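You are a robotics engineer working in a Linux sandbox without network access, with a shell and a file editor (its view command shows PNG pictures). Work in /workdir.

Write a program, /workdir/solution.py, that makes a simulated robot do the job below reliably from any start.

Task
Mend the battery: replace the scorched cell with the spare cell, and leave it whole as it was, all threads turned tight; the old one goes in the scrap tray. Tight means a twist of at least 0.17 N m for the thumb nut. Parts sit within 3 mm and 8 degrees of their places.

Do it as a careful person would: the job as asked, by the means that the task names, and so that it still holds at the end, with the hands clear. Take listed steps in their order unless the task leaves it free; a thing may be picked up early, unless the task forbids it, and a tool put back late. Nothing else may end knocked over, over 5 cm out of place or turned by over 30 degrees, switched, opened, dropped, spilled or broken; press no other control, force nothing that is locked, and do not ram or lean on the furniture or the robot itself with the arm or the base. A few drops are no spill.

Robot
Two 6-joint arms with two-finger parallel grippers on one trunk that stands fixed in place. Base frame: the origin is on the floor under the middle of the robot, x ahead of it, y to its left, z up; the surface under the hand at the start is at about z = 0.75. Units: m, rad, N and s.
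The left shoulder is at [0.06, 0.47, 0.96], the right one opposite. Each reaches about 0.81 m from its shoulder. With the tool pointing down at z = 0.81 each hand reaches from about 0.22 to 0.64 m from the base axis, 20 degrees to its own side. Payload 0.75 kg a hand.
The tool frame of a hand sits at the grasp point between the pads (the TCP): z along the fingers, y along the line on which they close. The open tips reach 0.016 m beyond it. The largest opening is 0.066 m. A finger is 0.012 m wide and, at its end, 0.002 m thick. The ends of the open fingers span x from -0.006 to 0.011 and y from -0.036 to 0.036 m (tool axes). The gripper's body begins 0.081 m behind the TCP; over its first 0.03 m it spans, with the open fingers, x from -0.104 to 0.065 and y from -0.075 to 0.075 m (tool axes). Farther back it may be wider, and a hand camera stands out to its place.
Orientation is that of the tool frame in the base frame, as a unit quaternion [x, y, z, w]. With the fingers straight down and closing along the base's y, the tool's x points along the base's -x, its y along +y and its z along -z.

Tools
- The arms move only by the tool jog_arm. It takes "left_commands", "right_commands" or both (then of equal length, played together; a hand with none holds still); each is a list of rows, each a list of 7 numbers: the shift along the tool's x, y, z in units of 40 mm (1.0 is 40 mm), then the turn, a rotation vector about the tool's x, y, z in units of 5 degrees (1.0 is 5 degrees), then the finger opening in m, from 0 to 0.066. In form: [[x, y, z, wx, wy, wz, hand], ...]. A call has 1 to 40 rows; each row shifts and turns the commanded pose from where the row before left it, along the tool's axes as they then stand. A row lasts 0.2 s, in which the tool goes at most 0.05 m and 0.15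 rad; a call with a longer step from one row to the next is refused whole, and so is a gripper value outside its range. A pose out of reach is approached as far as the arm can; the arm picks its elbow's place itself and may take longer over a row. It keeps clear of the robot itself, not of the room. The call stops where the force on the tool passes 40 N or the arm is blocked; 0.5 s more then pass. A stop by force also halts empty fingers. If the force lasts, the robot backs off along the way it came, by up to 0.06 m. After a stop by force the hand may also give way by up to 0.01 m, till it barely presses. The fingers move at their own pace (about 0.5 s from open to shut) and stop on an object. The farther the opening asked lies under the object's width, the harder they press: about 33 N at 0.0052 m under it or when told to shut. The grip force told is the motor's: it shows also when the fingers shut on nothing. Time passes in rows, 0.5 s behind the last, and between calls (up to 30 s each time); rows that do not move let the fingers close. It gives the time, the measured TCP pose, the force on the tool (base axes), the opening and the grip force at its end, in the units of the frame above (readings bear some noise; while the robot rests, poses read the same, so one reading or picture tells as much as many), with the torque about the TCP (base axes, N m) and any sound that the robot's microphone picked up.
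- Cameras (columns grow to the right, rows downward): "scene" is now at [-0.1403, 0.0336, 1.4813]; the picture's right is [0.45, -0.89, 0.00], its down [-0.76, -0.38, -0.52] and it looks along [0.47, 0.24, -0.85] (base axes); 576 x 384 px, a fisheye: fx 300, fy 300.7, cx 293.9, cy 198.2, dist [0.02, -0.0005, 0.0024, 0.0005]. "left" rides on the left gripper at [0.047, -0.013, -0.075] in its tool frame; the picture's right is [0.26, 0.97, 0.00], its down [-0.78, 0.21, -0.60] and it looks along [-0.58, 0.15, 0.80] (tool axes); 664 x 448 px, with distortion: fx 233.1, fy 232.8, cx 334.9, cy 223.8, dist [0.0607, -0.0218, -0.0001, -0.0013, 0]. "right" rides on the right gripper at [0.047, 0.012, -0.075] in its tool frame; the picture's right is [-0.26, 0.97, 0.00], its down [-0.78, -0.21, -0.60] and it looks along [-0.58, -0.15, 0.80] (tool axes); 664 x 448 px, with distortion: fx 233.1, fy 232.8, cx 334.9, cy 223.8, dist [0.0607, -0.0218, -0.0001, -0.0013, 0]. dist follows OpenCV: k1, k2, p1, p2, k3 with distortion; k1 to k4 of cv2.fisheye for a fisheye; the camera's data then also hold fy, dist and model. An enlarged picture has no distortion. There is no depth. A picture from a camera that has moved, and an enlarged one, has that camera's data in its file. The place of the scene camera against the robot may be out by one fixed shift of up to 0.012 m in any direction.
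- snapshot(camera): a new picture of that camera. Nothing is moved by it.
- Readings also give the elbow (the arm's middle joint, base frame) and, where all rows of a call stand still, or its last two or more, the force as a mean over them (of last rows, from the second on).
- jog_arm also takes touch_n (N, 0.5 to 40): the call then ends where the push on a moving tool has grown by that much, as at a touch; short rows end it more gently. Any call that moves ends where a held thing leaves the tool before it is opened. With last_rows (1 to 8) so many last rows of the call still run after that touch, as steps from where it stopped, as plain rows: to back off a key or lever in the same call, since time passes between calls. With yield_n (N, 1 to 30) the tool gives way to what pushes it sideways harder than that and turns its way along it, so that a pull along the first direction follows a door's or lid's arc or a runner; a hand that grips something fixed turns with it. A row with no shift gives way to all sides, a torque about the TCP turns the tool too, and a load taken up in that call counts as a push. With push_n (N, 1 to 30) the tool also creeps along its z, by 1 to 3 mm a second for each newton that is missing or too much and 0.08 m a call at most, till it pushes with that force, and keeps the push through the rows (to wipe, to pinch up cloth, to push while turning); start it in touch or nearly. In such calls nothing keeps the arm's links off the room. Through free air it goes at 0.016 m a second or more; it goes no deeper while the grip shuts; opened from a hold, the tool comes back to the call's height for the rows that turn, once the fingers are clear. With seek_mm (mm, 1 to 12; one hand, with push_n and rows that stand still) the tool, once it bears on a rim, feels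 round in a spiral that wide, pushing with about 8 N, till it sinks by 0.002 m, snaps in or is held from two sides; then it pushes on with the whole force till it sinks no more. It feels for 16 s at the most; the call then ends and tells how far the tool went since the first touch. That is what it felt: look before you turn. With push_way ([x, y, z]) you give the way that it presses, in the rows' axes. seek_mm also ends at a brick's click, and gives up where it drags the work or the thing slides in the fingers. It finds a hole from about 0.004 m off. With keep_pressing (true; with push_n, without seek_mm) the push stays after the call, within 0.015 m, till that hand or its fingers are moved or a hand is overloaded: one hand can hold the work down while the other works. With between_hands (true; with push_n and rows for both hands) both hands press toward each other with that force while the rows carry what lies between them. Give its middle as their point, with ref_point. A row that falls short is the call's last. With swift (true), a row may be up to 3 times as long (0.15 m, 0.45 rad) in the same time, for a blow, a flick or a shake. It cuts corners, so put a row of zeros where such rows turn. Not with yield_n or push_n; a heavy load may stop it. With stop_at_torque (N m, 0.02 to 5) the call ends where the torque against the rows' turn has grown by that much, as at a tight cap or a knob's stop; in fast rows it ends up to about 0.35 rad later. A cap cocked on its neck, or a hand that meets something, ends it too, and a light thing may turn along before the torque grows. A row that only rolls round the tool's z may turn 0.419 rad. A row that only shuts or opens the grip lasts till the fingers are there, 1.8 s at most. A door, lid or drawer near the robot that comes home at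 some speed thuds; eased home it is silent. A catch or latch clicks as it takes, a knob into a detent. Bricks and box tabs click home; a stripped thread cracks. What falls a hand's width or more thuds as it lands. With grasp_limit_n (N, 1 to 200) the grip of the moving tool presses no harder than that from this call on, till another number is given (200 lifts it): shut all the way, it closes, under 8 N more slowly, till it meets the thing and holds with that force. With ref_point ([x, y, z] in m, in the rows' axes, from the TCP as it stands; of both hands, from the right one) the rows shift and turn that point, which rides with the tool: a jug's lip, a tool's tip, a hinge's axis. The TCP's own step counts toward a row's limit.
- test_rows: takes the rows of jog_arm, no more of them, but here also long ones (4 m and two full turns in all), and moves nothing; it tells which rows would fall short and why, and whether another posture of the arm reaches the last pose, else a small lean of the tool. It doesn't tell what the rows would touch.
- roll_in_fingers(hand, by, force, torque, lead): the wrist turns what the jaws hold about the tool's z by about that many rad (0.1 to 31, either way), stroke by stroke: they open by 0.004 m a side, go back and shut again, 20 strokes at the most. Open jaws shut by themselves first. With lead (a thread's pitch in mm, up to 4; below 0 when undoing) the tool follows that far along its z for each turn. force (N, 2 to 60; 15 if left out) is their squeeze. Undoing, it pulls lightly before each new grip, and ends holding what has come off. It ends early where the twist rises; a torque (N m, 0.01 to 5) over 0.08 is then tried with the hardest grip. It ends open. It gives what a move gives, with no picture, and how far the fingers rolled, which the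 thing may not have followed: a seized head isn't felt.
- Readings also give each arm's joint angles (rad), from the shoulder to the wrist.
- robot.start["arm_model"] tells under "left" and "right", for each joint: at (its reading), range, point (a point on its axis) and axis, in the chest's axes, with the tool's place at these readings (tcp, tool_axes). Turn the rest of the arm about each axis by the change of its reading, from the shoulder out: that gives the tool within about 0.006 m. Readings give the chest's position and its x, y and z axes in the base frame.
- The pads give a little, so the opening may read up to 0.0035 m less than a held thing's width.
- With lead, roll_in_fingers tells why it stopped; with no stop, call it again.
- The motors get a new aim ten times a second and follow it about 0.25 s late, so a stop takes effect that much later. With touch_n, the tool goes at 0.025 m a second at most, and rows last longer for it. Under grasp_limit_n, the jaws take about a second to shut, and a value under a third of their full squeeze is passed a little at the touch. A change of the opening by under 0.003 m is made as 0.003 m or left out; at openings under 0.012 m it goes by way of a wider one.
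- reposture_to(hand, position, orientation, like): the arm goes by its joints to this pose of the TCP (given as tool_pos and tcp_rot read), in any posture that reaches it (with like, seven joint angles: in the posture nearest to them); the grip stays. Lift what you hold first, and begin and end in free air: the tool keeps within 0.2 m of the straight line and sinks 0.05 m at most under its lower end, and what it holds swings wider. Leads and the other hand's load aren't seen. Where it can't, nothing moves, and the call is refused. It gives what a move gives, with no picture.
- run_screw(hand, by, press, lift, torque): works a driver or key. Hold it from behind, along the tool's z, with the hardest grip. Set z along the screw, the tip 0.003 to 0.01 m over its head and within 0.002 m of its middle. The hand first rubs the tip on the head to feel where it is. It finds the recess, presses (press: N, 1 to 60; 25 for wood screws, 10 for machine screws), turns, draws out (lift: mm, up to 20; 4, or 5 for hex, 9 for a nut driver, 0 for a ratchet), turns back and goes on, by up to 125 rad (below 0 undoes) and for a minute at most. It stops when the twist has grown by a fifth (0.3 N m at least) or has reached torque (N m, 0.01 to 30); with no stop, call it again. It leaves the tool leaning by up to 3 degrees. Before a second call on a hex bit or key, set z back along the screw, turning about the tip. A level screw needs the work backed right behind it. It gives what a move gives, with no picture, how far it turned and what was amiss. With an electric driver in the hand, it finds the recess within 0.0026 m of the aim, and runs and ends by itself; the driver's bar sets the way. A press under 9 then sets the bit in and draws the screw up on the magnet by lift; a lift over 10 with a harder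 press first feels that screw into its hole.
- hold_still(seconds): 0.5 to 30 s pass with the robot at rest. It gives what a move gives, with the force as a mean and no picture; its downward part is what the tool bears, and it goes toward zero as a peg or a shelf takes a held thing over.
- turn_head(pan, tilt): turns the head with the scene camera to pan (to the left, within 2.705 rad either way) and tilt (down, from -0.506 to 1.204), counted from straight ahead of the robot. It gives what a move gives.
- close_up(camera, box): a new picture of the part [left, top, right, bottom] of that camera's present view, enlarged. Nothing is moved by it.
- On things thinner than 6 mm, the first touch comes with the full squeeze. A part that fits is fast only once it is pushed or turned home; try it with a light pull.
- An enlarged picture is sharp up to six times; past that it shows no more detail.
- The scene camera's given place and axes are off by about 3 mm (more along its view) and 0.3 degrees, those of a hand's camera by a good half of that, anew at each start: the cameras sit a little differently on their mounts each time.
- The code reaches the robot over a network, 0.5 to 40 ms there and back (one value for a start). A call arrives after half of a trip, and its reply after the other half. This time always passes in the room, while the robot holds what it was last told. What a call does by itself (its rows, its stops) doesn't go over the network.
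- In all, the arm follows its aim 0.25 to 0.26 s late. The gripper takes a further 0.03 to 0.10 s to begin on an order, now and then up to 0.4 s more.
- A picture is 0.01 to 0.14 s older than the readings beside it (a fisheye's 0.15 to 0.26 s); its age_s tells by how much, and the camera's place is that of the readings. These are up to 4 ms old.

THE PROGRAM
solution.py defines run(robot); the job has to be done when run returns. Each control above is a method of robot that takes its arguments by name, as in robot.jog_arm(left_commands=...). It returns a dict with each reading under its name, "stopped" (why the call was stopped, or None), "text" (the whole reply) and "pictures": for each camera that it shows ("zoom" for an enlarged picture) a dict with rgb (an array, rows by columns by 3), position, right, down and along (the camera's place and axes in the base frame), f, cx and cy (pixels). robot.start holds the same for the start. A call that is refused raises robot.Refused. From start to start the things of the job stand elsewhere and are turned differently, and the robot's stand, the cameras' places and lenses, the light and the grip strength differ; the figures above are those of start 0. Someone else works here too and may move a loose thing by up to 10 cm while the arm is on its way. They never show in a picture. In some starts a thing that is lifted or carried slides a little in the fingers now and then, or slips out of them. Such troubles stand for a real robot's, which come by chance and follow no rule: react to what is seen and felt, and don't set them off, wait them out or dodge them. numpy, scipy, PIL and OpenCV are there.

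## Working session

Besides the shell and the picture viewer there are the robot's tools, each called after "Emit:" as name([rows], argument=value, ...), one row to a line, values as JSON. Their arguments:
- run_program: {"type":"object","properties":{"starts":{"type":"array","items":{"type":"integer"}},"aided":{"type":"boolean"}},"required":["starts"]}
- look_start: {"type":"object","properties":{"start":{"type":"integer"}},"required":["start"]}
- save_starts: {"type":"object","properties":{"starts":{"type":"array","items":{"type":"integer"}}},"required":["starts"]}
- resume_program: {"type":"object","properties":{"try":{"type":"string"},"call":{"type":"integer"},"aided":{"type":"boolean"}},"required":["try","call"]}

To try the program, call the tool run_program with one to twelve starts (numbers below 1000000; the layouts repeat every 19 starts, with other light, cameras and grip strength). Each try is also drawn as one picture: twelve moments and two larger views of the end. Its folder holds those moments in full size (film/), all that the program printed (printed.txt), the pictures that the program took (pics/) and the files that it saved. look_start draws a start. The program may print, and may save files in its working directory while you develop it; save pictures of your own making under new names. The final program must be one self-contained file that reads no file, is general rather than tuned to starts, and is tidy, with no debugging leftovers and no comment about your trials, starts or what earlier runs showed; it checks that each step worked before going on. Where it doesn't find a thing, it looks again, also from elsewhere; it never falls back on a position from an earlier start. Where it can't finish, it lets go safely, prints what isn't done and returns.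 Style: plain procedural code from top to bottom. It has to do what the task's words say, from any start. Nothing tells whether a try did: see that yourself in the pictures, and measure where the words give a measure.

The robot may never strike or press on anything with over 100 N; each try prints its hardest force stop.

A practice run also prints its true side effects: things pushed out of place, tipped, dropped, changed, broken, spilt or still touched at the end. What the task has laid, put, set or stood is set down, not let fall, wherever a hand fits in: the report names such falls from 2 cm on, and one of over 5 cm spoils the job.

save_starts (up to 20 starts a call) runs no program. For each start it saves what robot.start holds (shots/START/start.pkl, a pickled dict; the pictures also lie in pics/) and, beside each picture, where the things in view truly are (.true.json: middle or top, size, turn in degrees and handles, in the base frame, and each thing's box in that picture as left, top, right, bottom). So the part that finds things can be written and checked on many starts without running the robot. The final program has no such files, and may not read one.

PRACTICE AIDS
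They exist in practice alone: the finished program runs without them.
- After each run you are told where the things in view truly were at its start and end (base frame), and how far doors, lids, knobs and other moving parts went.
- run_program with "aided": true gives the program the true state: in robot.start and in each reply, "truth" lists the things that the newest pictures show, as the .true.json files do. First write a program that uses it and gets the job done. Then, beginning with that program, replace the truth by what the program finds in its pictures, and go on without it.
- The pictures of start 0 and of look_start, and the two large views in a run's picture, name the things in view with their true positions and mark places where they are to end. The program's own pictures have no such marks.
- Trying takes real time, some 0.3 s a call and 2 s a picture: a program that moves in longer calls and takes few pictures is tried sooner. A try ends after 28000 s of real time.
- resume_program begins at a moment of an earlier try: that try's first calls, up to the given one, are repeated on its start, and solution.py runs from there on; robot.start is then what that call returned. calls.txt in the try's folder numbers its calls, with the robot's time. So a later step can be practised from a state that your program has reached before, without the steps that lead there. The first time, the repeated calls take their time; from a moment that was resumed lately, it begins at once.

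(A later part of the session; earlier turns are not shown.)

```bash
cd /workdir; cat runs/008_start1/out.txt | grep -v "0.028, 0.848" | sed "s/{'mat.*//; s/None//" | cut -c1-200
```

```text
mount [-0.78  0.46 -0.87 -0.02 -0.04  0.25] 94
look 0  err [ 3.15 -5.23  0.39 -0.88  1.43  2.01] 
look 2  err [ 1.67 -4.99 -0.16 -0.97  1.7   1.99] 
   settle [ 1.93 -0.71 -0.04  1.24 -1.44 -0.21]
   settle [ 0.43 -0.41  0.16  0.08 -0.16 -0.05]
   settle [ 0.63  0.39 -0.14  0.08 -0.16 -0.05]
   settle [ 0.13  0.49 -0.34  0.   -0.08  0.12]
   settle [ 0.13  0.49 -0.44  0.   -0.08  0.12]
   settle [-0.37  0.49 -0.74  0.   -0.08  0.12]
   settle [-0.87 -0.31  0.06 -0.09  0.48  0.11]
   settle [-0.17 -0.61  0.06 -0.33  0.4   0.28]
look 3  err [ 1.73 -4.91 -0.21 -1.11  1.7   1.93] 
   settle [  0.37   0.21 -23.59   0.13   0.24  -0.23]
   settle [ -2.13  -3.39 -20.29  -1.34   1.03  -0.14]
   settle [-0.73 -0.19 -4.19 -0.44  0.16  0.02]
   settle [-0.43  0.21 -0.79 -0.27 -0.    0.02]
look 4 at nut err [ 1.62 -5.04  0.08 -1.19  1.64  1.97] 
   settle [-0.32  0.34 -1.08 -0.18  0.05 -0.02]
   settle [ 0.18  0.74  1.22  0.14 -0.1  -0.02]
   settle [ 0.68  0.94  1.32  0.22 -0.18 -0.02]
   settle [ 1.08  0.74  1.42  0.22 -0.18 -0.19]
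   settle [ 1.18  0.54  1.42  0.22 -0.18 -0.02]
   settle [ 1.08  0.44  1.32  0.22 -0.18 -0.02]
   settle [-0.42  0.04  0.52  0.22 -0.02 -0.03]
 t 24.9 true [ 350.42 -148.04  860.98] lag [-0.67 -0.4   1.36 -0.09  0.18  0.24] F [-5.4, -5.5, -0.1] T [0.05, 0.04, 0.03] gap 0.038 0.1 
relaxed t 25.8 true [ 350.42 -147.84  862.58] lag [-0.67 -0.2  -1.9  -0.17  0.27  0.24] F [-3.9, -3.7, -2.0] T [0.23, -0.12, -0.05] gap 0.038 0.0 
shut t 26.7 true [ 350.32 -147.94  862.88] lag [-0.77 -0.3  -1.6  -0.33  0.27  0.08] F [-1.0, 0.6, 0.3] T [-0.24, -0.05, -0.02] gap 0.0238 33.2 
step -89.2 t 27.9 true [ 350.32 -147.94  862.78] lag [-0.77 -0.3  -1.7  -0.31  0.28 -0.09] F [-1.4, -0.5, 0.1] T [-0.23, -0.01, -0.06] gap 0.0238 33.0 
step -88.2 t 29.0 true [ 350.32 -147.94  862.78] lag [-0.77 -0.3  -1.7  -0.29  0.29 -0.27] F [-1.1, 0.1, 0.9] T [-0.25, 0.0, -0.04] gap 0.0238 33.3 
step -87.4 t 30.1 true [ 350.42 -147.94  862.78] lag [-0.67 -0.3  -1.7  -0.27  0.3  -0.6 ] F [1.5, 1.0, 2.4] T [-0.28, 0.11, -0.07] gap 0.0238 32.9 
step -86.2 t 31.3 true [ 350.32 -147.94  862.88] lag [-0.77 -0.3  -1.6  -0.25  0.31 -0.61] F [-3.9, -4.4, -1.2] T [0.24, -0.11, -0.1] gap 0.0238 33.1 
step -85.0 t 32.4 true [ 350.52 -147.94  862.78] lag [-0.57 -0.3  -1.7  -0.24  0.31 -0.46] F [1.1, 1.9, 4.5] T [-0.32, 0.33, -0.03] gap 0.0238 32.9 
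step -84.1 t 33.5 true [ 350.42 -147.84  862.78] lag [-0.67 -0.2  -1.7  -0.22  0.32 -0.72] F [-1.5, -1.3, 0.3] T [0.11, 0.17, -0.07] gap 0.0238 33.1 
step -83.1 t 34.7 true [ 350.42 -147.84  862.78] lag [-0.67 -0.2  -1.7  -0.21  0.33 -0.89] F [-2.4, -2.2, 0.3] T [0.16, 0.04, -0.06] gap 0.0238 32.8 
step -81.5 t 35.8 true [ 350.52 -147.84  862.88] lag [-0.57 -0.2  -1.6  -0.2   0.33 -0.41] F [-2.9, -2.3, 0.6] T [0.15, 0.02, -0.06] gap 0.0238 32.7 
step -80.5 t 36.9 true [ 350.52 -147.84  862.88] lag [-0.57 -0.2  -1.6  -0.34  0.33 -0.59] F [-2.3, -3.2, 0.6] T [0.16, 0.04, -0.09] gap 0.0238 33.3 
step -79.3 t 38.0 true [ 350.52 -147.84  862.88] lag [-0.57 -0.2  -1.6  -0.33  0.34 -0.51] F [-4.6, -5.3, 0.8] T [0.26, -0.14, -0.08] gap 0.0238 32.9 
step -77.8 t 39.2 true [ 350.62 -147.84  862.88] lag [-0.47 -0.2  -1.6  -0.32  0.34 -0.19] F [-1.4, 0.2, 0.7] T [-0.25, 0.07, -0.05] gap 0.0238 33.1 
step -77.1 t 40.3 true [ 350.62 -147.84  862.88] lag [-0.47 -0.2  -1.6  -0.3   0.35 -0.6 ] F [-2.3, -2.6, 0.0] T [0.16, 0.03, -0.07] gap 0.0238 33.5 
step -76.0 t 41.4 true [ 350.62 -147.74  862.88] lag [-0.47 -0.1  -1.6  -0.26  0.2  -0.69] F [-2.9, -2.3, -0.3] T [0.13, 0.04, -0.07] gap 0.0238 32.7 
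step -74.4 t 42.6 true [ 350.72 -147.74  862.78] lag [-0.37 -0.1  -1.7  -0.18  0.29 -0.21] F [0.4, 2.1, 4.9] T [-0.32, 0.24, -0.02] gap 0.0238 33.4 
look 6 rolled err [ 1.34 -6.27  0.18 -0.93  1.57  1.88] 
      holder [350.26 -61.14 756.  ] [ 0.   -0.    0.07]
      nut1 [ 350.37 -149.15  840.46] [-0.    0.    0.07]
   truth thumb nut [0.35, -0.148, 0.848] -74.0 0
   truth battery pack holder [0.35, -0.06, 0.801] -90.0 0
stroke t 45.6 true [ 350.54 -149.07  863.78] lag [-0.24 -0.19 -1.55 -0.13  0.32 -0.33] F [-1.3, -1.3, 1.0] T [0.21, -0.12, -0.05] gap 0.0238 32.8 
open t 46.5 true [ 350.64 -149.17  863.88] lag [-0.14 -0.29 -1.45 -0.25  0.21 -0.11] F [-0.5, -1.6, -0.3] T [0.09, 0.01, -0.07] gap 0.0357 0.1 
back t 49.7 true [ 350.84 -149.57  864.08] lag [ 0.06 -0.69 -1.25 -0.33  0.43  0.73] F [-0.9, -0.4, -1.2] T [0.11, -0.17, 0.04] gap 0.0357 0.0 
look 7 rolled err [ 1.21 -5.64 -0.39 -0.92  1.61  1.7 ] 
      holder [350.27 -60.55 756.  ] [ 0.   -0.   -0.07]
      nut1 [ 350.16 -148.56  841.24] [ 0.   -0.   -0.07]
   truth thumb nut [0.351, -0.148, 0.848] 179.0 0
   truth battery pack holder [0.35, -0.06, 0.801] -90.0 0
   settle [-0.55  0.38 -1.77  0.19 -0.24 -0.25]
   settle [-1.15 -0.62 -1.57 -0.21  0.01  0.41]
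   settle [-0.35  0.38 -0.07  0.03  0.09  0.4 ]
shut t 53.5 true [ 350.21 -149.24  861.71] lag [ 0.92 -0.8  -3.6  -0.31  0.29 -0.05] F [0.6, 0.6, 0.1] T [0.35, -0.05, 0.03] gap 0.0238 33.0 
stroke t 56.6 true [ 349.11 -148.64  862.61] lag [-0.16 -0.18 -3.45 -0.23  0.39 -0.46] F [1.8, 1.4, -0.6] T [0.34, -0.22, 0.01] gap 0.0238 32.6 
open t 57.6 true [ 349.11 -148.64  862.61] lag [-0.16 -0.18 -3.45 -0.24  0.39 -0.  ] F [3.4, 4.2, -1.5] T [-0.07, 0.03, -0.01] gap 0.0357 0.1 
back t 60.7 true [ 348.81 -148.74  863.81] lag [-0.46 -0.28 -2.25 -0.48  0.61  0.6 ] F [0.0, 0.0, -0.5] T [0.0, -0.02, 0.04] gap 0.0357 0.1 
look 8 rolled err [ 1.45 -5.58 -0.09 -1.02  1.6   1.81] 
      holder [350.   -60.54 756.  ] [ 0.    0.   -0.06]
      nut1 [ 349.91 -148.56  842.06] [ 0.   -0.   -0.06]
   truth thumb nut [0.35, -0.148, 0.849] 89.0 0
   truth battery pack holder [0.35, -0.06, 0.801] -90.0 0
   settle [ 0.85  0.12 -1.54  0.46 -0.22 -0.35]
   settle [-0.45 -1.58 -0.94 -0.19  0.1   0.3 ]
   settle [-0.05 -0.48  0.06  0.05  0.18  0.3 ]
shut t 64.5 true [ 349.95 -148.38  862.41] lag [ 0.12  1.18 -3.6  -0.28  0.3  -0.01] F [5.4, 5.6, 0.8] T [-0.24, 0.28, 0.02] gap 0.0238 32.9 
stroke t 67.7 true [ 349.95 -148.68  863.21] lag [ 0.14  0.9  -3.55 -0.21  0.37 -0.42] F [2.0, 2.0, -4.6] T [0.35, -0.02, -0.05] gap 0.0238 32.7 
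open t 68.6 true [ 349.95 -149.48  863.41] lag [ 0.14  0.1  -3.35 -0.44  0.49 -0.31] F [-0.5, -0.1, -1.8] T [0.2, -0.11, -0.03] gap 0.0357 0.1 
back t 71.7 true [ 349.75 -149.18  863.71] lag [-0.06  0.4  -3.05 -0.37  0.54  0.64] F [1.2, 1.3, -2.2] T [-0.06, -0.03, 0.03] gap 0.0357 0.0 
look 9 rolled err [ 1.12 -5.24 -0.11 -1.06  1.64  1.83] 
      holder [349.88 -60.23 756.  ] [ 0.    0.   -0.01]
      nut1 [ 349.86 -148.25  842.94] [ 0.   -0.   -0.01]
   truth thumb nut [0.35, -0.148, 0.85] -2.0 0
   truth battery pack holder [0.35, -0.06, 0.801] -90.0 0
   settle [ 0.45  0.6  -0.25  0.16 -0.1  -0.37]
   settle [ 0.35  0.5  -0.35  0.09 -0.17  0.12]
shut t 74.6 true [ 349.72 -148.84  863.89] lag [-0.11 -0.08 -3.4  -0.4   0.55 -0.03] F [3.4, 3.7, -0.7] T [-0.21, 0.37, 0.02] gap 0.0238 33.1 
stroke t 77.8 true [ 349.02 -148.14  864.69] lag [-0.78  0.64 -3.35 -0.45  0.57 -0.35] F [4.1, 4.6, 0.8] T [0.17, 0.02, -0.05] gap 0.0238 33.3 
open t 78.7 true [ 348.92 -148.24  864.69] lag [-0.88  0.54 -3.35 -0.46  0.56 -0.01] F [3.7, 4.2, -2.0] T [-0.07, 0.01, -0.03] gap 0.0357 0.1 
back t 81.8 true [ 348.92 -148.34  864.99] lag [-0.88  0.44 -3.05 -0.41  0.54  0.61] F [3.5, 4.4, -0.2] T [-0.11, 0.06, 0.09] gap 0.0357 0.1 
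look 10 rolled err [ 1.43 -5.5  -0.34 -1.09  1.66  1.81] 
      holder [349.9 -60.4 756. ] [ 0.    0.   -0.05]
      nut1 [ 349.83 -148.43  843.62] [ 0.   -0.   -0.05]
   truth thumb nut [0.35, -0.148, 0.851] -93.0 0
   truth battery pack holder [0.35, -0.06, 0.801] -90.0 0
   settle [ 0.59  0.17 -0.64  0.12 -0.04 -0.03]
shut t 83.8 true [ 349.73 -149.2   864.96] lag [-0.38 -0.16 -3.3  -0.41  0.54  0.29] F [2.1, 4.0, 0.0] T [-0.04, 0.07, 0.06] gap 0.0238 32.6 
stroke t 87.0 true [ 349.33 -148.7   865.36] lag [-0.76  0.36 -3.65 -0.34  0.68 -0.24] F [3.8, 6.2, 0.3] T [0.14, 0.0, -0.01] gap 0.0238 33.2 
open t 87.7 true [ 350.63 -149.9   865.46] lag [ 0.54 -0.84 -3.55 -0.35  0.67  0.34] F [2.2, 1.7, -2.4] T [0.08, -0.09, -0.01] gap 0.0357 0.2 
back t 90.9 true [ 350.23 -149.4   865.86] lag [ 0.14 -0.34 -3.15 -0.49  0.31 -0.04] F [1.1, 1.1, -2.4] T [0.1, -0.07, -0.02] gap 0.0357 0.0 
look 11 rolled err [ 1.19 -5.01 -0.09 -1.2   1.64  1.95] 
      holder [349.82 -60.32 756.  ] [ 0.    0.   -0.12]
      nut1 [ 349.63 -148.36  844.34] [ 0.   -0.   -0.12]
   truth thumb nut [0.35, -0.148, 0.851] 176.0 0
   truth battery pack holder [0.35, -0.06, 0.801] -90.0 0
   settle [-0.36  0.55 -1.27  0.32  0.24  0.47]
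shut t 92.9 true [ 349.29 -148.71  866.51] lag [-0.56 -0.14 -3.1  -0.49  0.31 -0.04] F [2.6, 1.8, 0.5] T [0.1, -0.21, -0.03] gap 0.0238 32.8 
stroke t 96.2 true [ 348.79 -148.21  867.11] lag [-1.03  0.37 -3.25 -0.45  0.57 -0.24] F [1.5, 3.3, -0.6] T [0.07, 0.0, -0.04] gap 0.0238 33.4 
open t 97.0 true [ 348.89 -148.21  867.21] lag [-0.93  0.37 -3.15 -0.46  0.56  0.22] F [3.6, 2.8, -2.2] T [0.13, -0.09, 0.04] gap 0.0357 0.2 
back t 100.1 true [ 349.49 -148.91  867.61] lag [-0.33 -0.33 -2.75 -0.41  0.54  0.37] F [3.3, 5.1, -0.8] T [-0.01, -0.01, 0.04] gap 0.0357 0.1 
look 12 rolled err [ 1.47 -5.06 -0.33 -1.13  1.62  1.9 ] 
      holder [349.79 -60.49 756.  ] [ 0.    0.   -0.16]
      nut1 [ 349.54 -148.53  845.01] [ 0.   -0.   -0.15]
   truth thumb nut [0.35, -0.148, 0.852] 86.0 0
   truth battery pack holder [0.35, -0.06, 0.801] -90.0 0
   settle [-0.23  0.43 -1.87  0.16  0.01  0.12]
   settle [-0.33  0.53 -1.97  0.16  0.01  0.2 ]
   settle [-0.53  0.23 -1.97  0.08  0.09  0.37]
   settle [-1.23 -0.67 -1.47 -0.17  0.33  0.04]
   settle [-0.43 -0.87 -0.57 -0.33  0.32  0.04]
   settle [-0.23 -0.77 -0.47 -0.33  0.32  0.04]
   settle [ 1.77  0.63 -0.47  0.17 -0.32  0.04]
   settle [ 0.07 -0.07 -1.87  0.   -0.16  0.04]
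shut t 109.5 true [ 349.27 -150.46  868.27] lag [ 0.08 -1.37 -2.7  -0.45  0.78  0.05] F [-2.7, -3.0, -0.6] T [0.14, -0.08, -0.02] gap 0.0238 32.9 
stroke t 112.7 true [ 346.17 -149.26  868.67] lag [-3.   -0.15 -3.05 -0.71  0.99 -0.28] F [3.5, 5.3, 3.1] T [-0.24, 0.21, -0.05] gap 0.0238 33.6 
open t 113.6 true [ 347.27 -149.66  868.87] lag [-1.9  -0.55 -2.85 -0.72  0.65 -0.05] F [0.2, -0.3, -1.9] T [0.09, -0.01, -0.02] gap 0.0357 0.0 
back t 116.9 true [ 348.87 -150.36  869.17] lag [-0.3  -1.25 -2.55 -0.62  0.62  0.54] F [2.2, 0.5, -2.7] T [0.13, -0.18, 0.04] gap 0.0357 0.1 
look 13 rolled err [ 1.29 -4.06  0.21 -1.35  1.63  1.93] 
      holder [348.56 -60.65 756.  ] [ 0.    0.   -0.67]
      nut1 [ 347.55 -148.7   845.34] [ 0.01 -0.   -0.66]
   truth thumb nut [0.35, 0.027, 0.848] -91.0 0
   truth thumb nut [0.348, -0.149, 0.853] -5.0 0
   truth battery pack holder [0.349, -0.061, 0.801] -91.0 0
   settle [-1.14  0.66 -3.86  0.78 -0.57 -0.8 ]
   settle [-1.54 -0.94 -1.86  0.13 -0.09  0.01]
   settle [-1.14 -0.54 -1.06  0.05 -0.01  0.01]
   settle [ 0.06 -0.54 -0.16  0.13 -0.08  0.09]
shut t 121.7 true [ 346.99 -148.86  865.31] lag [ 1.07 -0.1  -4.2  -0.65  0.74  0.19] F [8.2, 7.3, -0.9] T [-0.2, 0.1, 0.03] gap 0.0238 33.4 
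lift t 122.7 true [ 345.89 -149.56  867.31] lag [-0.03 -0.8  -7.2  -0.56  0.82  0.2 ] F [7.2, 7.5, -3.4] T [0.17, -0.18, 0.0] gap 0.0238 33.2 
lift t 123.6 true [ 343.99 -151.56  869.31] lag [ -1.93  -2.8  -10.2   -1.04   1.32   0.19] F [1.6, 1.2, -6.6] T [0.11, -0.2, 0.02] gap 0.0238 33.1 
lift t 124.6 true [ 343.19 -152.26  874.31] lag [ -2.73  -3.5  -10.2   -1.12   1.4    0.19] F [0.2, 1.0, -6.6] T [0.17, -0.25, 0.01] gap 0.0238 32.8 
lift t 125.5 true [ 343.49 -151.56  878.11] lag [ -2.43  -2.8  -11.4   -1.12   1.4    0.19] F [-0.3, -0.7, -6.4] T [0.15, -0.16, 0.02] gap 0.0238 32.9 
lift t 126.4 true [ 344.09 -150.66  883.71] lag [ -1.83  -1.9  -10.8   -1.2    1.32   0.19] F [1.1, 1.3, -6.3] T [0.16, -0.18, 0.01] gap 0.0238 33.3 
lift t 127.4 true [ 344.29 -150.56  888.41] lag [ -1.63  -1.8  -11.1   -1.12   1.4    0.19] F [0.6, 0.1, -6.1] T [0.16, -0.2, 0.02] gap 0.0238 33.0 
look 15  err [ 1.37 -5.04 -0.44 -0.84  1.56  1.93] 
      holder [348.75 -60.41 756.  ] [ 0.    0.   -0.84]
   truth thumb nut [0.35, 0.027, 0.848] -91.0 0
   truth thumb nut [0.344, -0.151, 0.876] -5.0 1
   truth battery pack holder [0.349, -0.061, 0.801] -91.0 0
```

```bash
cd /workdir; ls; ls dev runs; wc -l dev/*.py solution.py; cat dev/vis.py
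```

```text
dev
pics
runs
shots
solution.py
start0
dev:
__pycache__
dims.py
ex.py
fing.py
lib.py
t1.py
vis.py

runs:
002_start1
003_start1
004_start1
005_start1
005_start3
006_start1
007_start1
008_start1
   68 dev/dims.py
  120 dev/ex.py
   47 dev/fing.py
  121 dev/lib.py
   62 dev/t1.py
  301 dev/vis.py
   29 solution.py
  748 total
import cv2
import numpy as np
from scipy.spatial.transform import Rotation

A = np.array
MM = 0.001
DEG = np.pi / 180
UP = A([0.0, 0.0, 1.0])


def unit(v):
    return v / np.maximum(np.linalg.norm(v, axis=-1, keepdims=True), 1e-12)


def turn(vector):
    return Rotation.from_rotvec(np.asarray(vector, float)).as_matrix()


def turn_of(R):
    return Rotation.from_matrix(R).as_rotvec()


def pose(p=(0, 0, 0), R=np.eye(3)):
    T = np.eye(4)
    T[:3, :3], T[:3, 3] = R, p
    return T


def inv(T):
    return pose(-T[:3, :3].T @ T[:3, 3], T[:3, :3].T)


def carry(T, X):
    return np.asarray(X, float) @ T[:3, :3].T + T[:3, 3]


def nudge(T, d):
    """T shifted by d[:3] and turned about its own origin by d[3:], both in base axes."""
    return pose(T[:3, 3] + d[:3], turn(d[3:]) @ T[:3, :3])


def between(T0, T1):
    return np.r_[T1[:3, 3] - T0[:3, 3], turn_of(T1[:3, :3] @ T0[:3, :3].T)]


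def prism(colour, hx, hy, z0, z1, r=0.0, x=0.0, y=0.0, edges="tbs"):
    """An upright block with rounded corners; sizes in mm. edges: its top, bottom and sides."""
    steps = 8 if r >= 3 else 4 if r else 0
    ring = []
    for k, (sx, sy) in enumerate([(1, 1), (-1, 1), (-1, -1), (1, -1)]):
        for a in np.linspace(0, np.pi / 2, steps + 1) + k * np.pi / 2:
            ring.append([x + sx * (hx - r) + r * np.cos(a), y + sy * (hy - r) + r * np.sin(a)])
    ring = A(ring) * MM
    ring = ring[np.linalg.norm(np.roll(ring, -1, 0) - ring, axis=1) > 1e-6]
    side = np.roll(ring, -1, 0) - ring
    length = np.linalg.norm(side, axis=1)
    along = np.c_[unit(side), np.zeros(len(ring))]
    normals = np.r_[np.cross(along, UP), [UP, -UP]]
    limits = np.r_[np.sum(normals[:-2, :2] * ring, 1), z1 * MM, -z0 * MM]
    ends = np.cumsum(length)
    count = int(ends[-1] / np.clip(ends[-1] / 48, 1 * MM, 4 * MM))
    at = (np.arange(count) + 0.5) * ends[-1] / count
    k = np.searchsorted(ends, at)
    rim = ring[k] + along[k, :2] * (at - ends[k] + length[k])[:, None]
    levels = [z for z, name in ((z1, "t"), (z0, "b")) if name in edges]
    return dict(colour=colour, ring=ring, normals=normals, limits=limits, z=(z0 * MM, z1 * MM),
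                middle=A([x, y, (z0 + z1) / 2]) * MM, radius=np.linalg.norm([hx, hy, (z1 - z0) / 2]) * MM,
                points=np.concatenate([np.zeros((0, 3))] + [np.c_[rim, np.full(count, z * MM)] for z in levels]),
                tangents=np.tile(along[k], (len(levels), 1)), sides="s" in edges, half=(hx, hy))


def disc(colour, r, z0, z1, x=0.0, y=0.0, edges="tbs"):
    return prism(colour, r, r, z0, z1, r, x, y, edges)


COLOURS = ["any", "blue", "teal", "green", "yellow", "red", "black", "white"]


def ramp(v, low, high):
    return np.clip((v - low) / (high - low), 0, 1)


def colour_maps(rgb):
    """How much each pixel looks like each of COLOURS, from 0 to 1."""
    hue, sat, val = cv2.split(cv2.cvtColor(rgb / np.float32(255), cv2.COLOR_RGB2HSV))
    sat = sat * val / (val + 0.04)

    def near(middle, full, none):
        return ramp(np.abs((hue - middle + 180) % 360 - 180), none, full)

    return np.stack([0 * hue,
                     near(217, 16, 28) * ramp(sat, 0.35, 0.55),
                     near(167, 13, 22) * ramp(sat, 0.17, 0.28),
                     near(126, 22, 34) * ramp(sat, 0.25, 0.4),
                     near(52, 12, 22) * ramp(sat, 0.4, 0.6),
                     near(2, 14, 26) * ramp(sat, 0.3, 0.5) * ramp(val, 0.12, 0.22),
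                     ramp(val, 0.42, 0.3) * ramp(sat * val, 0.13, 0.07),
                     ramp(val, 0.35, 0.5) * ramp(sat, 0.3, 0.18)], -1)


def pixels(view, C):
    """Pixels of points given in the camera's frame."""
    depth = np.maximum(C[..., 2], 1e-4)
    x, y = C[..., 0] / depth, C[..., 1] / depth
    r2 = x * x + y * y
    if view.get("model") == "fisheye":
        r = np.sqrt(r2) + 1e-12
        a = np.arctan(r)
        s = a * (1 + sum(k * a ** (2 * i + 2) for i, k in enumerate(view["dist"]))) / r
        x, y = x * s, y * s
    elif view.get("model") == "radial":
        k1, k2, p1, p2, k3 = view["dist"]
        r2 = np.minimum(r2, 3.3)
        s = 1 + k1 * r2 + k2 * r2 ** 2 + k3 * r2 ** 3
        x, y = x * s + 2 * p1 * x * y + p2 * (r2 + 2 * x * x), y * s + p1 * (r2 + 2 * y * y) + 2 * p2 * x * y
    return np.stack([view["f"] * x + view["cx"], view.get("fy", view["f"]) * y + view["cy"]], -1)


def camera_pose(nodes, view):
    return nodes[view["node"]]["T"] @ view["mount"]


def project(nodes, view, X):
    return pixels(view, carry(inv(camera_pose(nodes, view)), X))


def cast(nodes, names, eye, rays):
    """What the rays meet first: its distance, its colour and its number among all pieces."""
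    depth = np.full(len(rays), 9.0)
    colour = np.zeros(len(rays), int)
    which = np.full(len(rays), -1)
    number = -1
    for name in names:
        back = inv(nodes[name]["T"])
        o, d = carry(back, eye), rays @ back[:3, :3].T
        for piece in nodes[name]["shape"]:
            number += 1
            to = piece["middle"] - o
            near = np.flatnonzero(to @ to - (d @ to) ** 2 < piece["radius"] ** 2)
            slope = d[near] @ piece["normals"].T + 1e-12
            s = (piece["limits"] - piece["normals"] @ o) / slope
            first = np.where(slope < 0, s, -9).max(1)
            hit = (first < np.where(slope > 0, s, 9).min(1)) & (first > 0) & (first < depth[near])
            depth[near[hit]] = first[hit]
            colour[near[hit]] = COLOURS.index(piece["colour"]) if piece["colour"] in COLOURS else -1
            which[near[hit]] = number
    return depth, colour, which


def edge_points(nodes, view, used, margin=2.5):
    """Points on the edges of the used things that this view should show, with the colours beside them."""
    names = [n for n in nodes if nodes[n].get("shape")]
    C = camera_pose(nodes, view)
    eye = C[:3, 3]
    X, along, owner, own = [np.zeros((0, 3))], [np.zeros((0, 3))], [], []
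    number = -1
    for name in names:
        T = nodes[name]["T"]
        o = carry(inv(T), eye)
        for piece in nodes[name]["shape"]:
            number += 1
            if name not in used:
                continue
            points, tangents = piece["points"], piece["tangents"]
            if piece["sides"]:
                facing = piece["normals"][:-2] @ o > piece["limits"][:-2]
                z0, z1 = piece["z"]
                count = max(2, int((z1 - z0) / (2 * MM)))
                heights = z0 + (np.arange(count) + 0.5) * (z1 - z0) / count
                for corner in piece["ring"][facing != np.roll(facing, 1)]:
                    points = np.r_[points, np.c_[np.tile(corner, (count, 1)), heights]]
                    tangents = np.r_[tangents, np.tile(UP, (count, 1))]
            X.append(carry(T, points))
            along.append(tangents @ T[:3, :3].T)
            owner += [name] * len(points)
            own += [number] * len(points)
    X, along, owner, own = np.concatenate(X), np.concatenate(along), A(owner), A(own)
    local = carry(inv(C), X)
    u = pixels(view, local)
    height, width = view["rgb"].shape[:2]
    keep = (local[:, 2] > 0.01) & (u.min(1) > 4) & (u[:, 0] < width - 5) & (u[:, 1] < height - 5)
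    keep &= np.linalg.norm(np.cross(unit(X - eye), along), axis=1) > 0.2
    if "free" in view:
        keep[keep] = view["free"][u[keep, 1].astype(int), u[keep, 0].astype(int)] > 0
    X, along, owner, own, u = X[keep], along[keep], owner[keep], own[keep], u[keep]
    far = np.linalg.norm(X - eye, axis=1)
    across = unit(np.cross(X - eye, along))
    scale = np.linalg.norm(project(nodes, view, X + 1e-4 * across) - u, axis=1) / 1e-4
    rays = np.concatenate([unit(X + across * (k / scale)[:, None] - eye) for k in (-margin, -0.4, 0.4, margin)])
    depth, colour, which = (v.reshape(4, -1) for v in cast(nodes, names, eye, rays))
    keep = (colour[0] == colour[1]) & (colour[2] == colour[3]) & (colour[1] != colour[2]) & (colour.min(0) >= 0)
    keep &= ((which[1] == own) | (which[2] == own)) & (np.maximum(depth[1], depth[2]) > far - 2 * MM)
    keep &= (which[1] == own) | (depth[1] > far - 2 * MM)
    keep &= (which[2] == own) | (depth[2] > far - 2 * MM)
    return dict(X=X[keep], along=along[keep], across=across[keep], owner=owner[keep], own=own[keep],
                before=colour[1, keep], after=colour[2, keep])


def find_edges(nodes, view, marks, reach):
    """Looks for each edge point within reach pixels across its edge; gives the lines found."""
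    X = marks["X"]
    u = project(nodes, view, X)
    t = unit(project(nodes, view, X + 1e-4 * marks["along"]) - u)
    n = np.c_[-t[:, 1], t[:, 0]]
    n *= np.sign(np.sum(n * (project(nodes, view, X + 1e-4 * marks["across"]) - u), 1))[:, None]
    steps = np.arange(-reach - 4, reach + 5)
    grid = (u[:, None] + steps[None, :, None] * n[:, None]).astype(np.float32)
    if not len(X):
        return dict(marks, u=u, n=n, found=np.zeros(0, bool))
    strip = sum(cv2.remap(view["rgb"], grid + np.float32(k * t[:, None]), None, cv2.INTER_LINEAR,
                          borderMode=cv2.BORDER_REPLICATE) for k in (-1, 0, 1)) / 3
    maps = colour_maps(strip)
    rows = np.arange(len(X))
    lead = maps[rows, :, marks["before"]] - maps[rows, :, marks["after"]]
    lead /= ((marks["before"] > 0).astype(float) + (marks["after"] > 0))[:, None]
    size = 2 * reach + 1
    score = (sum(lead[:, k:k + size] for k in (1, 2, 3)) - sum(lead[:, k:k + size] for k in (5, 6, 7))) / 3
    best = np.argmax(score - 0.25 * np.abs(steps[4:-4]) / max(reach, 4), 1)
    found = score[rows, best] > 0.5
    for _ in range(2):
        part = strip[rows[:, None], best[:, None] + np.arange(1, 8)]
        first, last = part[:, :2].mean(1), part[:, -2:].mean(1)
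        contrast = np.sum((last - first) ** 2, 1) + 1e-6
        share = np.sum((part[:, 1:-1] - first[:, None]) * (last - first)[:, None], 2) / contrast[:, None]
        fine = np.clip(2.5 - share.sum(1), -2, 2)
        shift = best - reach + fine
        best = np.clip(np.round(best + fine).astype(int), 0, size - 1)
    return dict(marks, u=u + shift[:, None] * n, n=n, found=found & (contrast > 15 ** 2))


def family(nodes, name):
    return [name] + (family(nodes, nodes[name]["on"]) if nodes[name].get("on") else [])


def place(nodes, name, T):
    """Gives a thing a new pose, and takes along what rides on it."""
    shift = T @ inv(nodes[name]["T"])
    for other in nodes:
        if name in family(nodes, other):
            moved = shift @ nodes[other]["T"]
            u, _, v = np.linalg.svd(moved[:3, :3])
            nodes[other]["T"] = pose(moved[:3, 3], u @ v)


def slopes(nodes, view, lines, free):
    X = np.zeros((len(lines["owner"]), 3))
    for name in set(lines["owner"]):
        mine = lines["owner"] == name
        X[mine] = carry(nodes[name]["T"], lines["local"][mine])
    u = project(nodes, view, X)
    miss = np.sum((u - lines["u"]) * lines["n"], 1)
    g = np.stack([np.sum((project(nodes, view, X + 1e-5 * e) - u) * lines["n"], 1) / 1e-5 for e in np.eye(3)], 1)
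    J = np.zeros((len(X), 6 * len(free)))
    for k, name in enumerate(free):
        riders = [n for n in nodes if name in family(nodes, n)]
        sign = np.isin(lines["owner"], riders) - float(view["node"] in riders)
        J[:, 6 * k:6 * k + 6] = sign[:, None] * np.c_[g, np.cross(X - nodes[name]["T"][:3, 3], g)]
    return miss, J, g


def fit(nodes, views, used, free, reaches=(12, 6, 3, 3)):
    """Moves the free things till the edges of the used ones lie where the views show them.

    free gives each one's spread: three in mm and three in degrees, in its own axes.
    Gives, for each used thing, how many of its edge points were found in place and how many were sought."""
    def above(name):
        return nodes[nodes[name]["on"]]["T"] if nodes[name].get("on") else np.eye(4)

    first = {name: inv(above(name)) @ nodes[name]["T"] for name in free}
    for reach in reaches:
        every = []
        for view in views:
            lines = find_edges(nodes, view, edge_points(nodes, view, used), reach)
            lines["local"] = np.zeros_like(lines["X"])
            for name in set(lines["owner"]):
                mine = lines["owner"] == name
                lines["local"][mine] = carry(inv(nodes[name]["T"]), lines["X"][mine])
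            every.append(lines)
        for width in np.geomspace(reach, max(reach / 5, 0.7), 5):
            H, b = np.zeros((6 * len(free),) * 2), np.zeros(6 * len(free))
            for view, lines in zip(views, every):
                lines["miss"], J, _ = slopes(nodes, view, lines, free)
                w = lines["found"] / (1 + (lines["miss"] / width) ** 2) ** 2 / max(1, width) ** 2
                H += J.T @ (J * w[:, None])
                b -= J.T @ (w * lines["miss"])
            for k, (name, spread) in enumerate(free.items()):
                T0 = above(name) @ first[name]
                axes = np.kron(np.eye(2), T0[:3, :3])
                W = axes @ np.diag((A(spread) * np.repeat([MM, DEG], 3)) ** -2.0) @ axes.T
                H[6 * k:6 * k + 6, 6 * k:6 * k + 6] += W
                b[6 * k:6 * k + 6] -= W @ between(T0, nodes[name]["T"])
            step = np.linalg.solve(H, b).reshape(-1, 6)
            for name, d in sorted(zip(free, step), key=lambda item: -len(family(nodes, item[0]))):
                place(nodes, name, nudge(nodes[name]["T"], d))
    tally = {}
    for name in used:
        good = sum(np.sum((l["owner"] == name) & l["found"] & (np.abs(l["miss"]) < 1.2)) for l in every)
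        tally[name] = (int(good), int(sum(np.sum(l["owner"] == name) for l in every)))
    for view, lines in zip(views, every):
        view["lines"] = lines
    return tally
```

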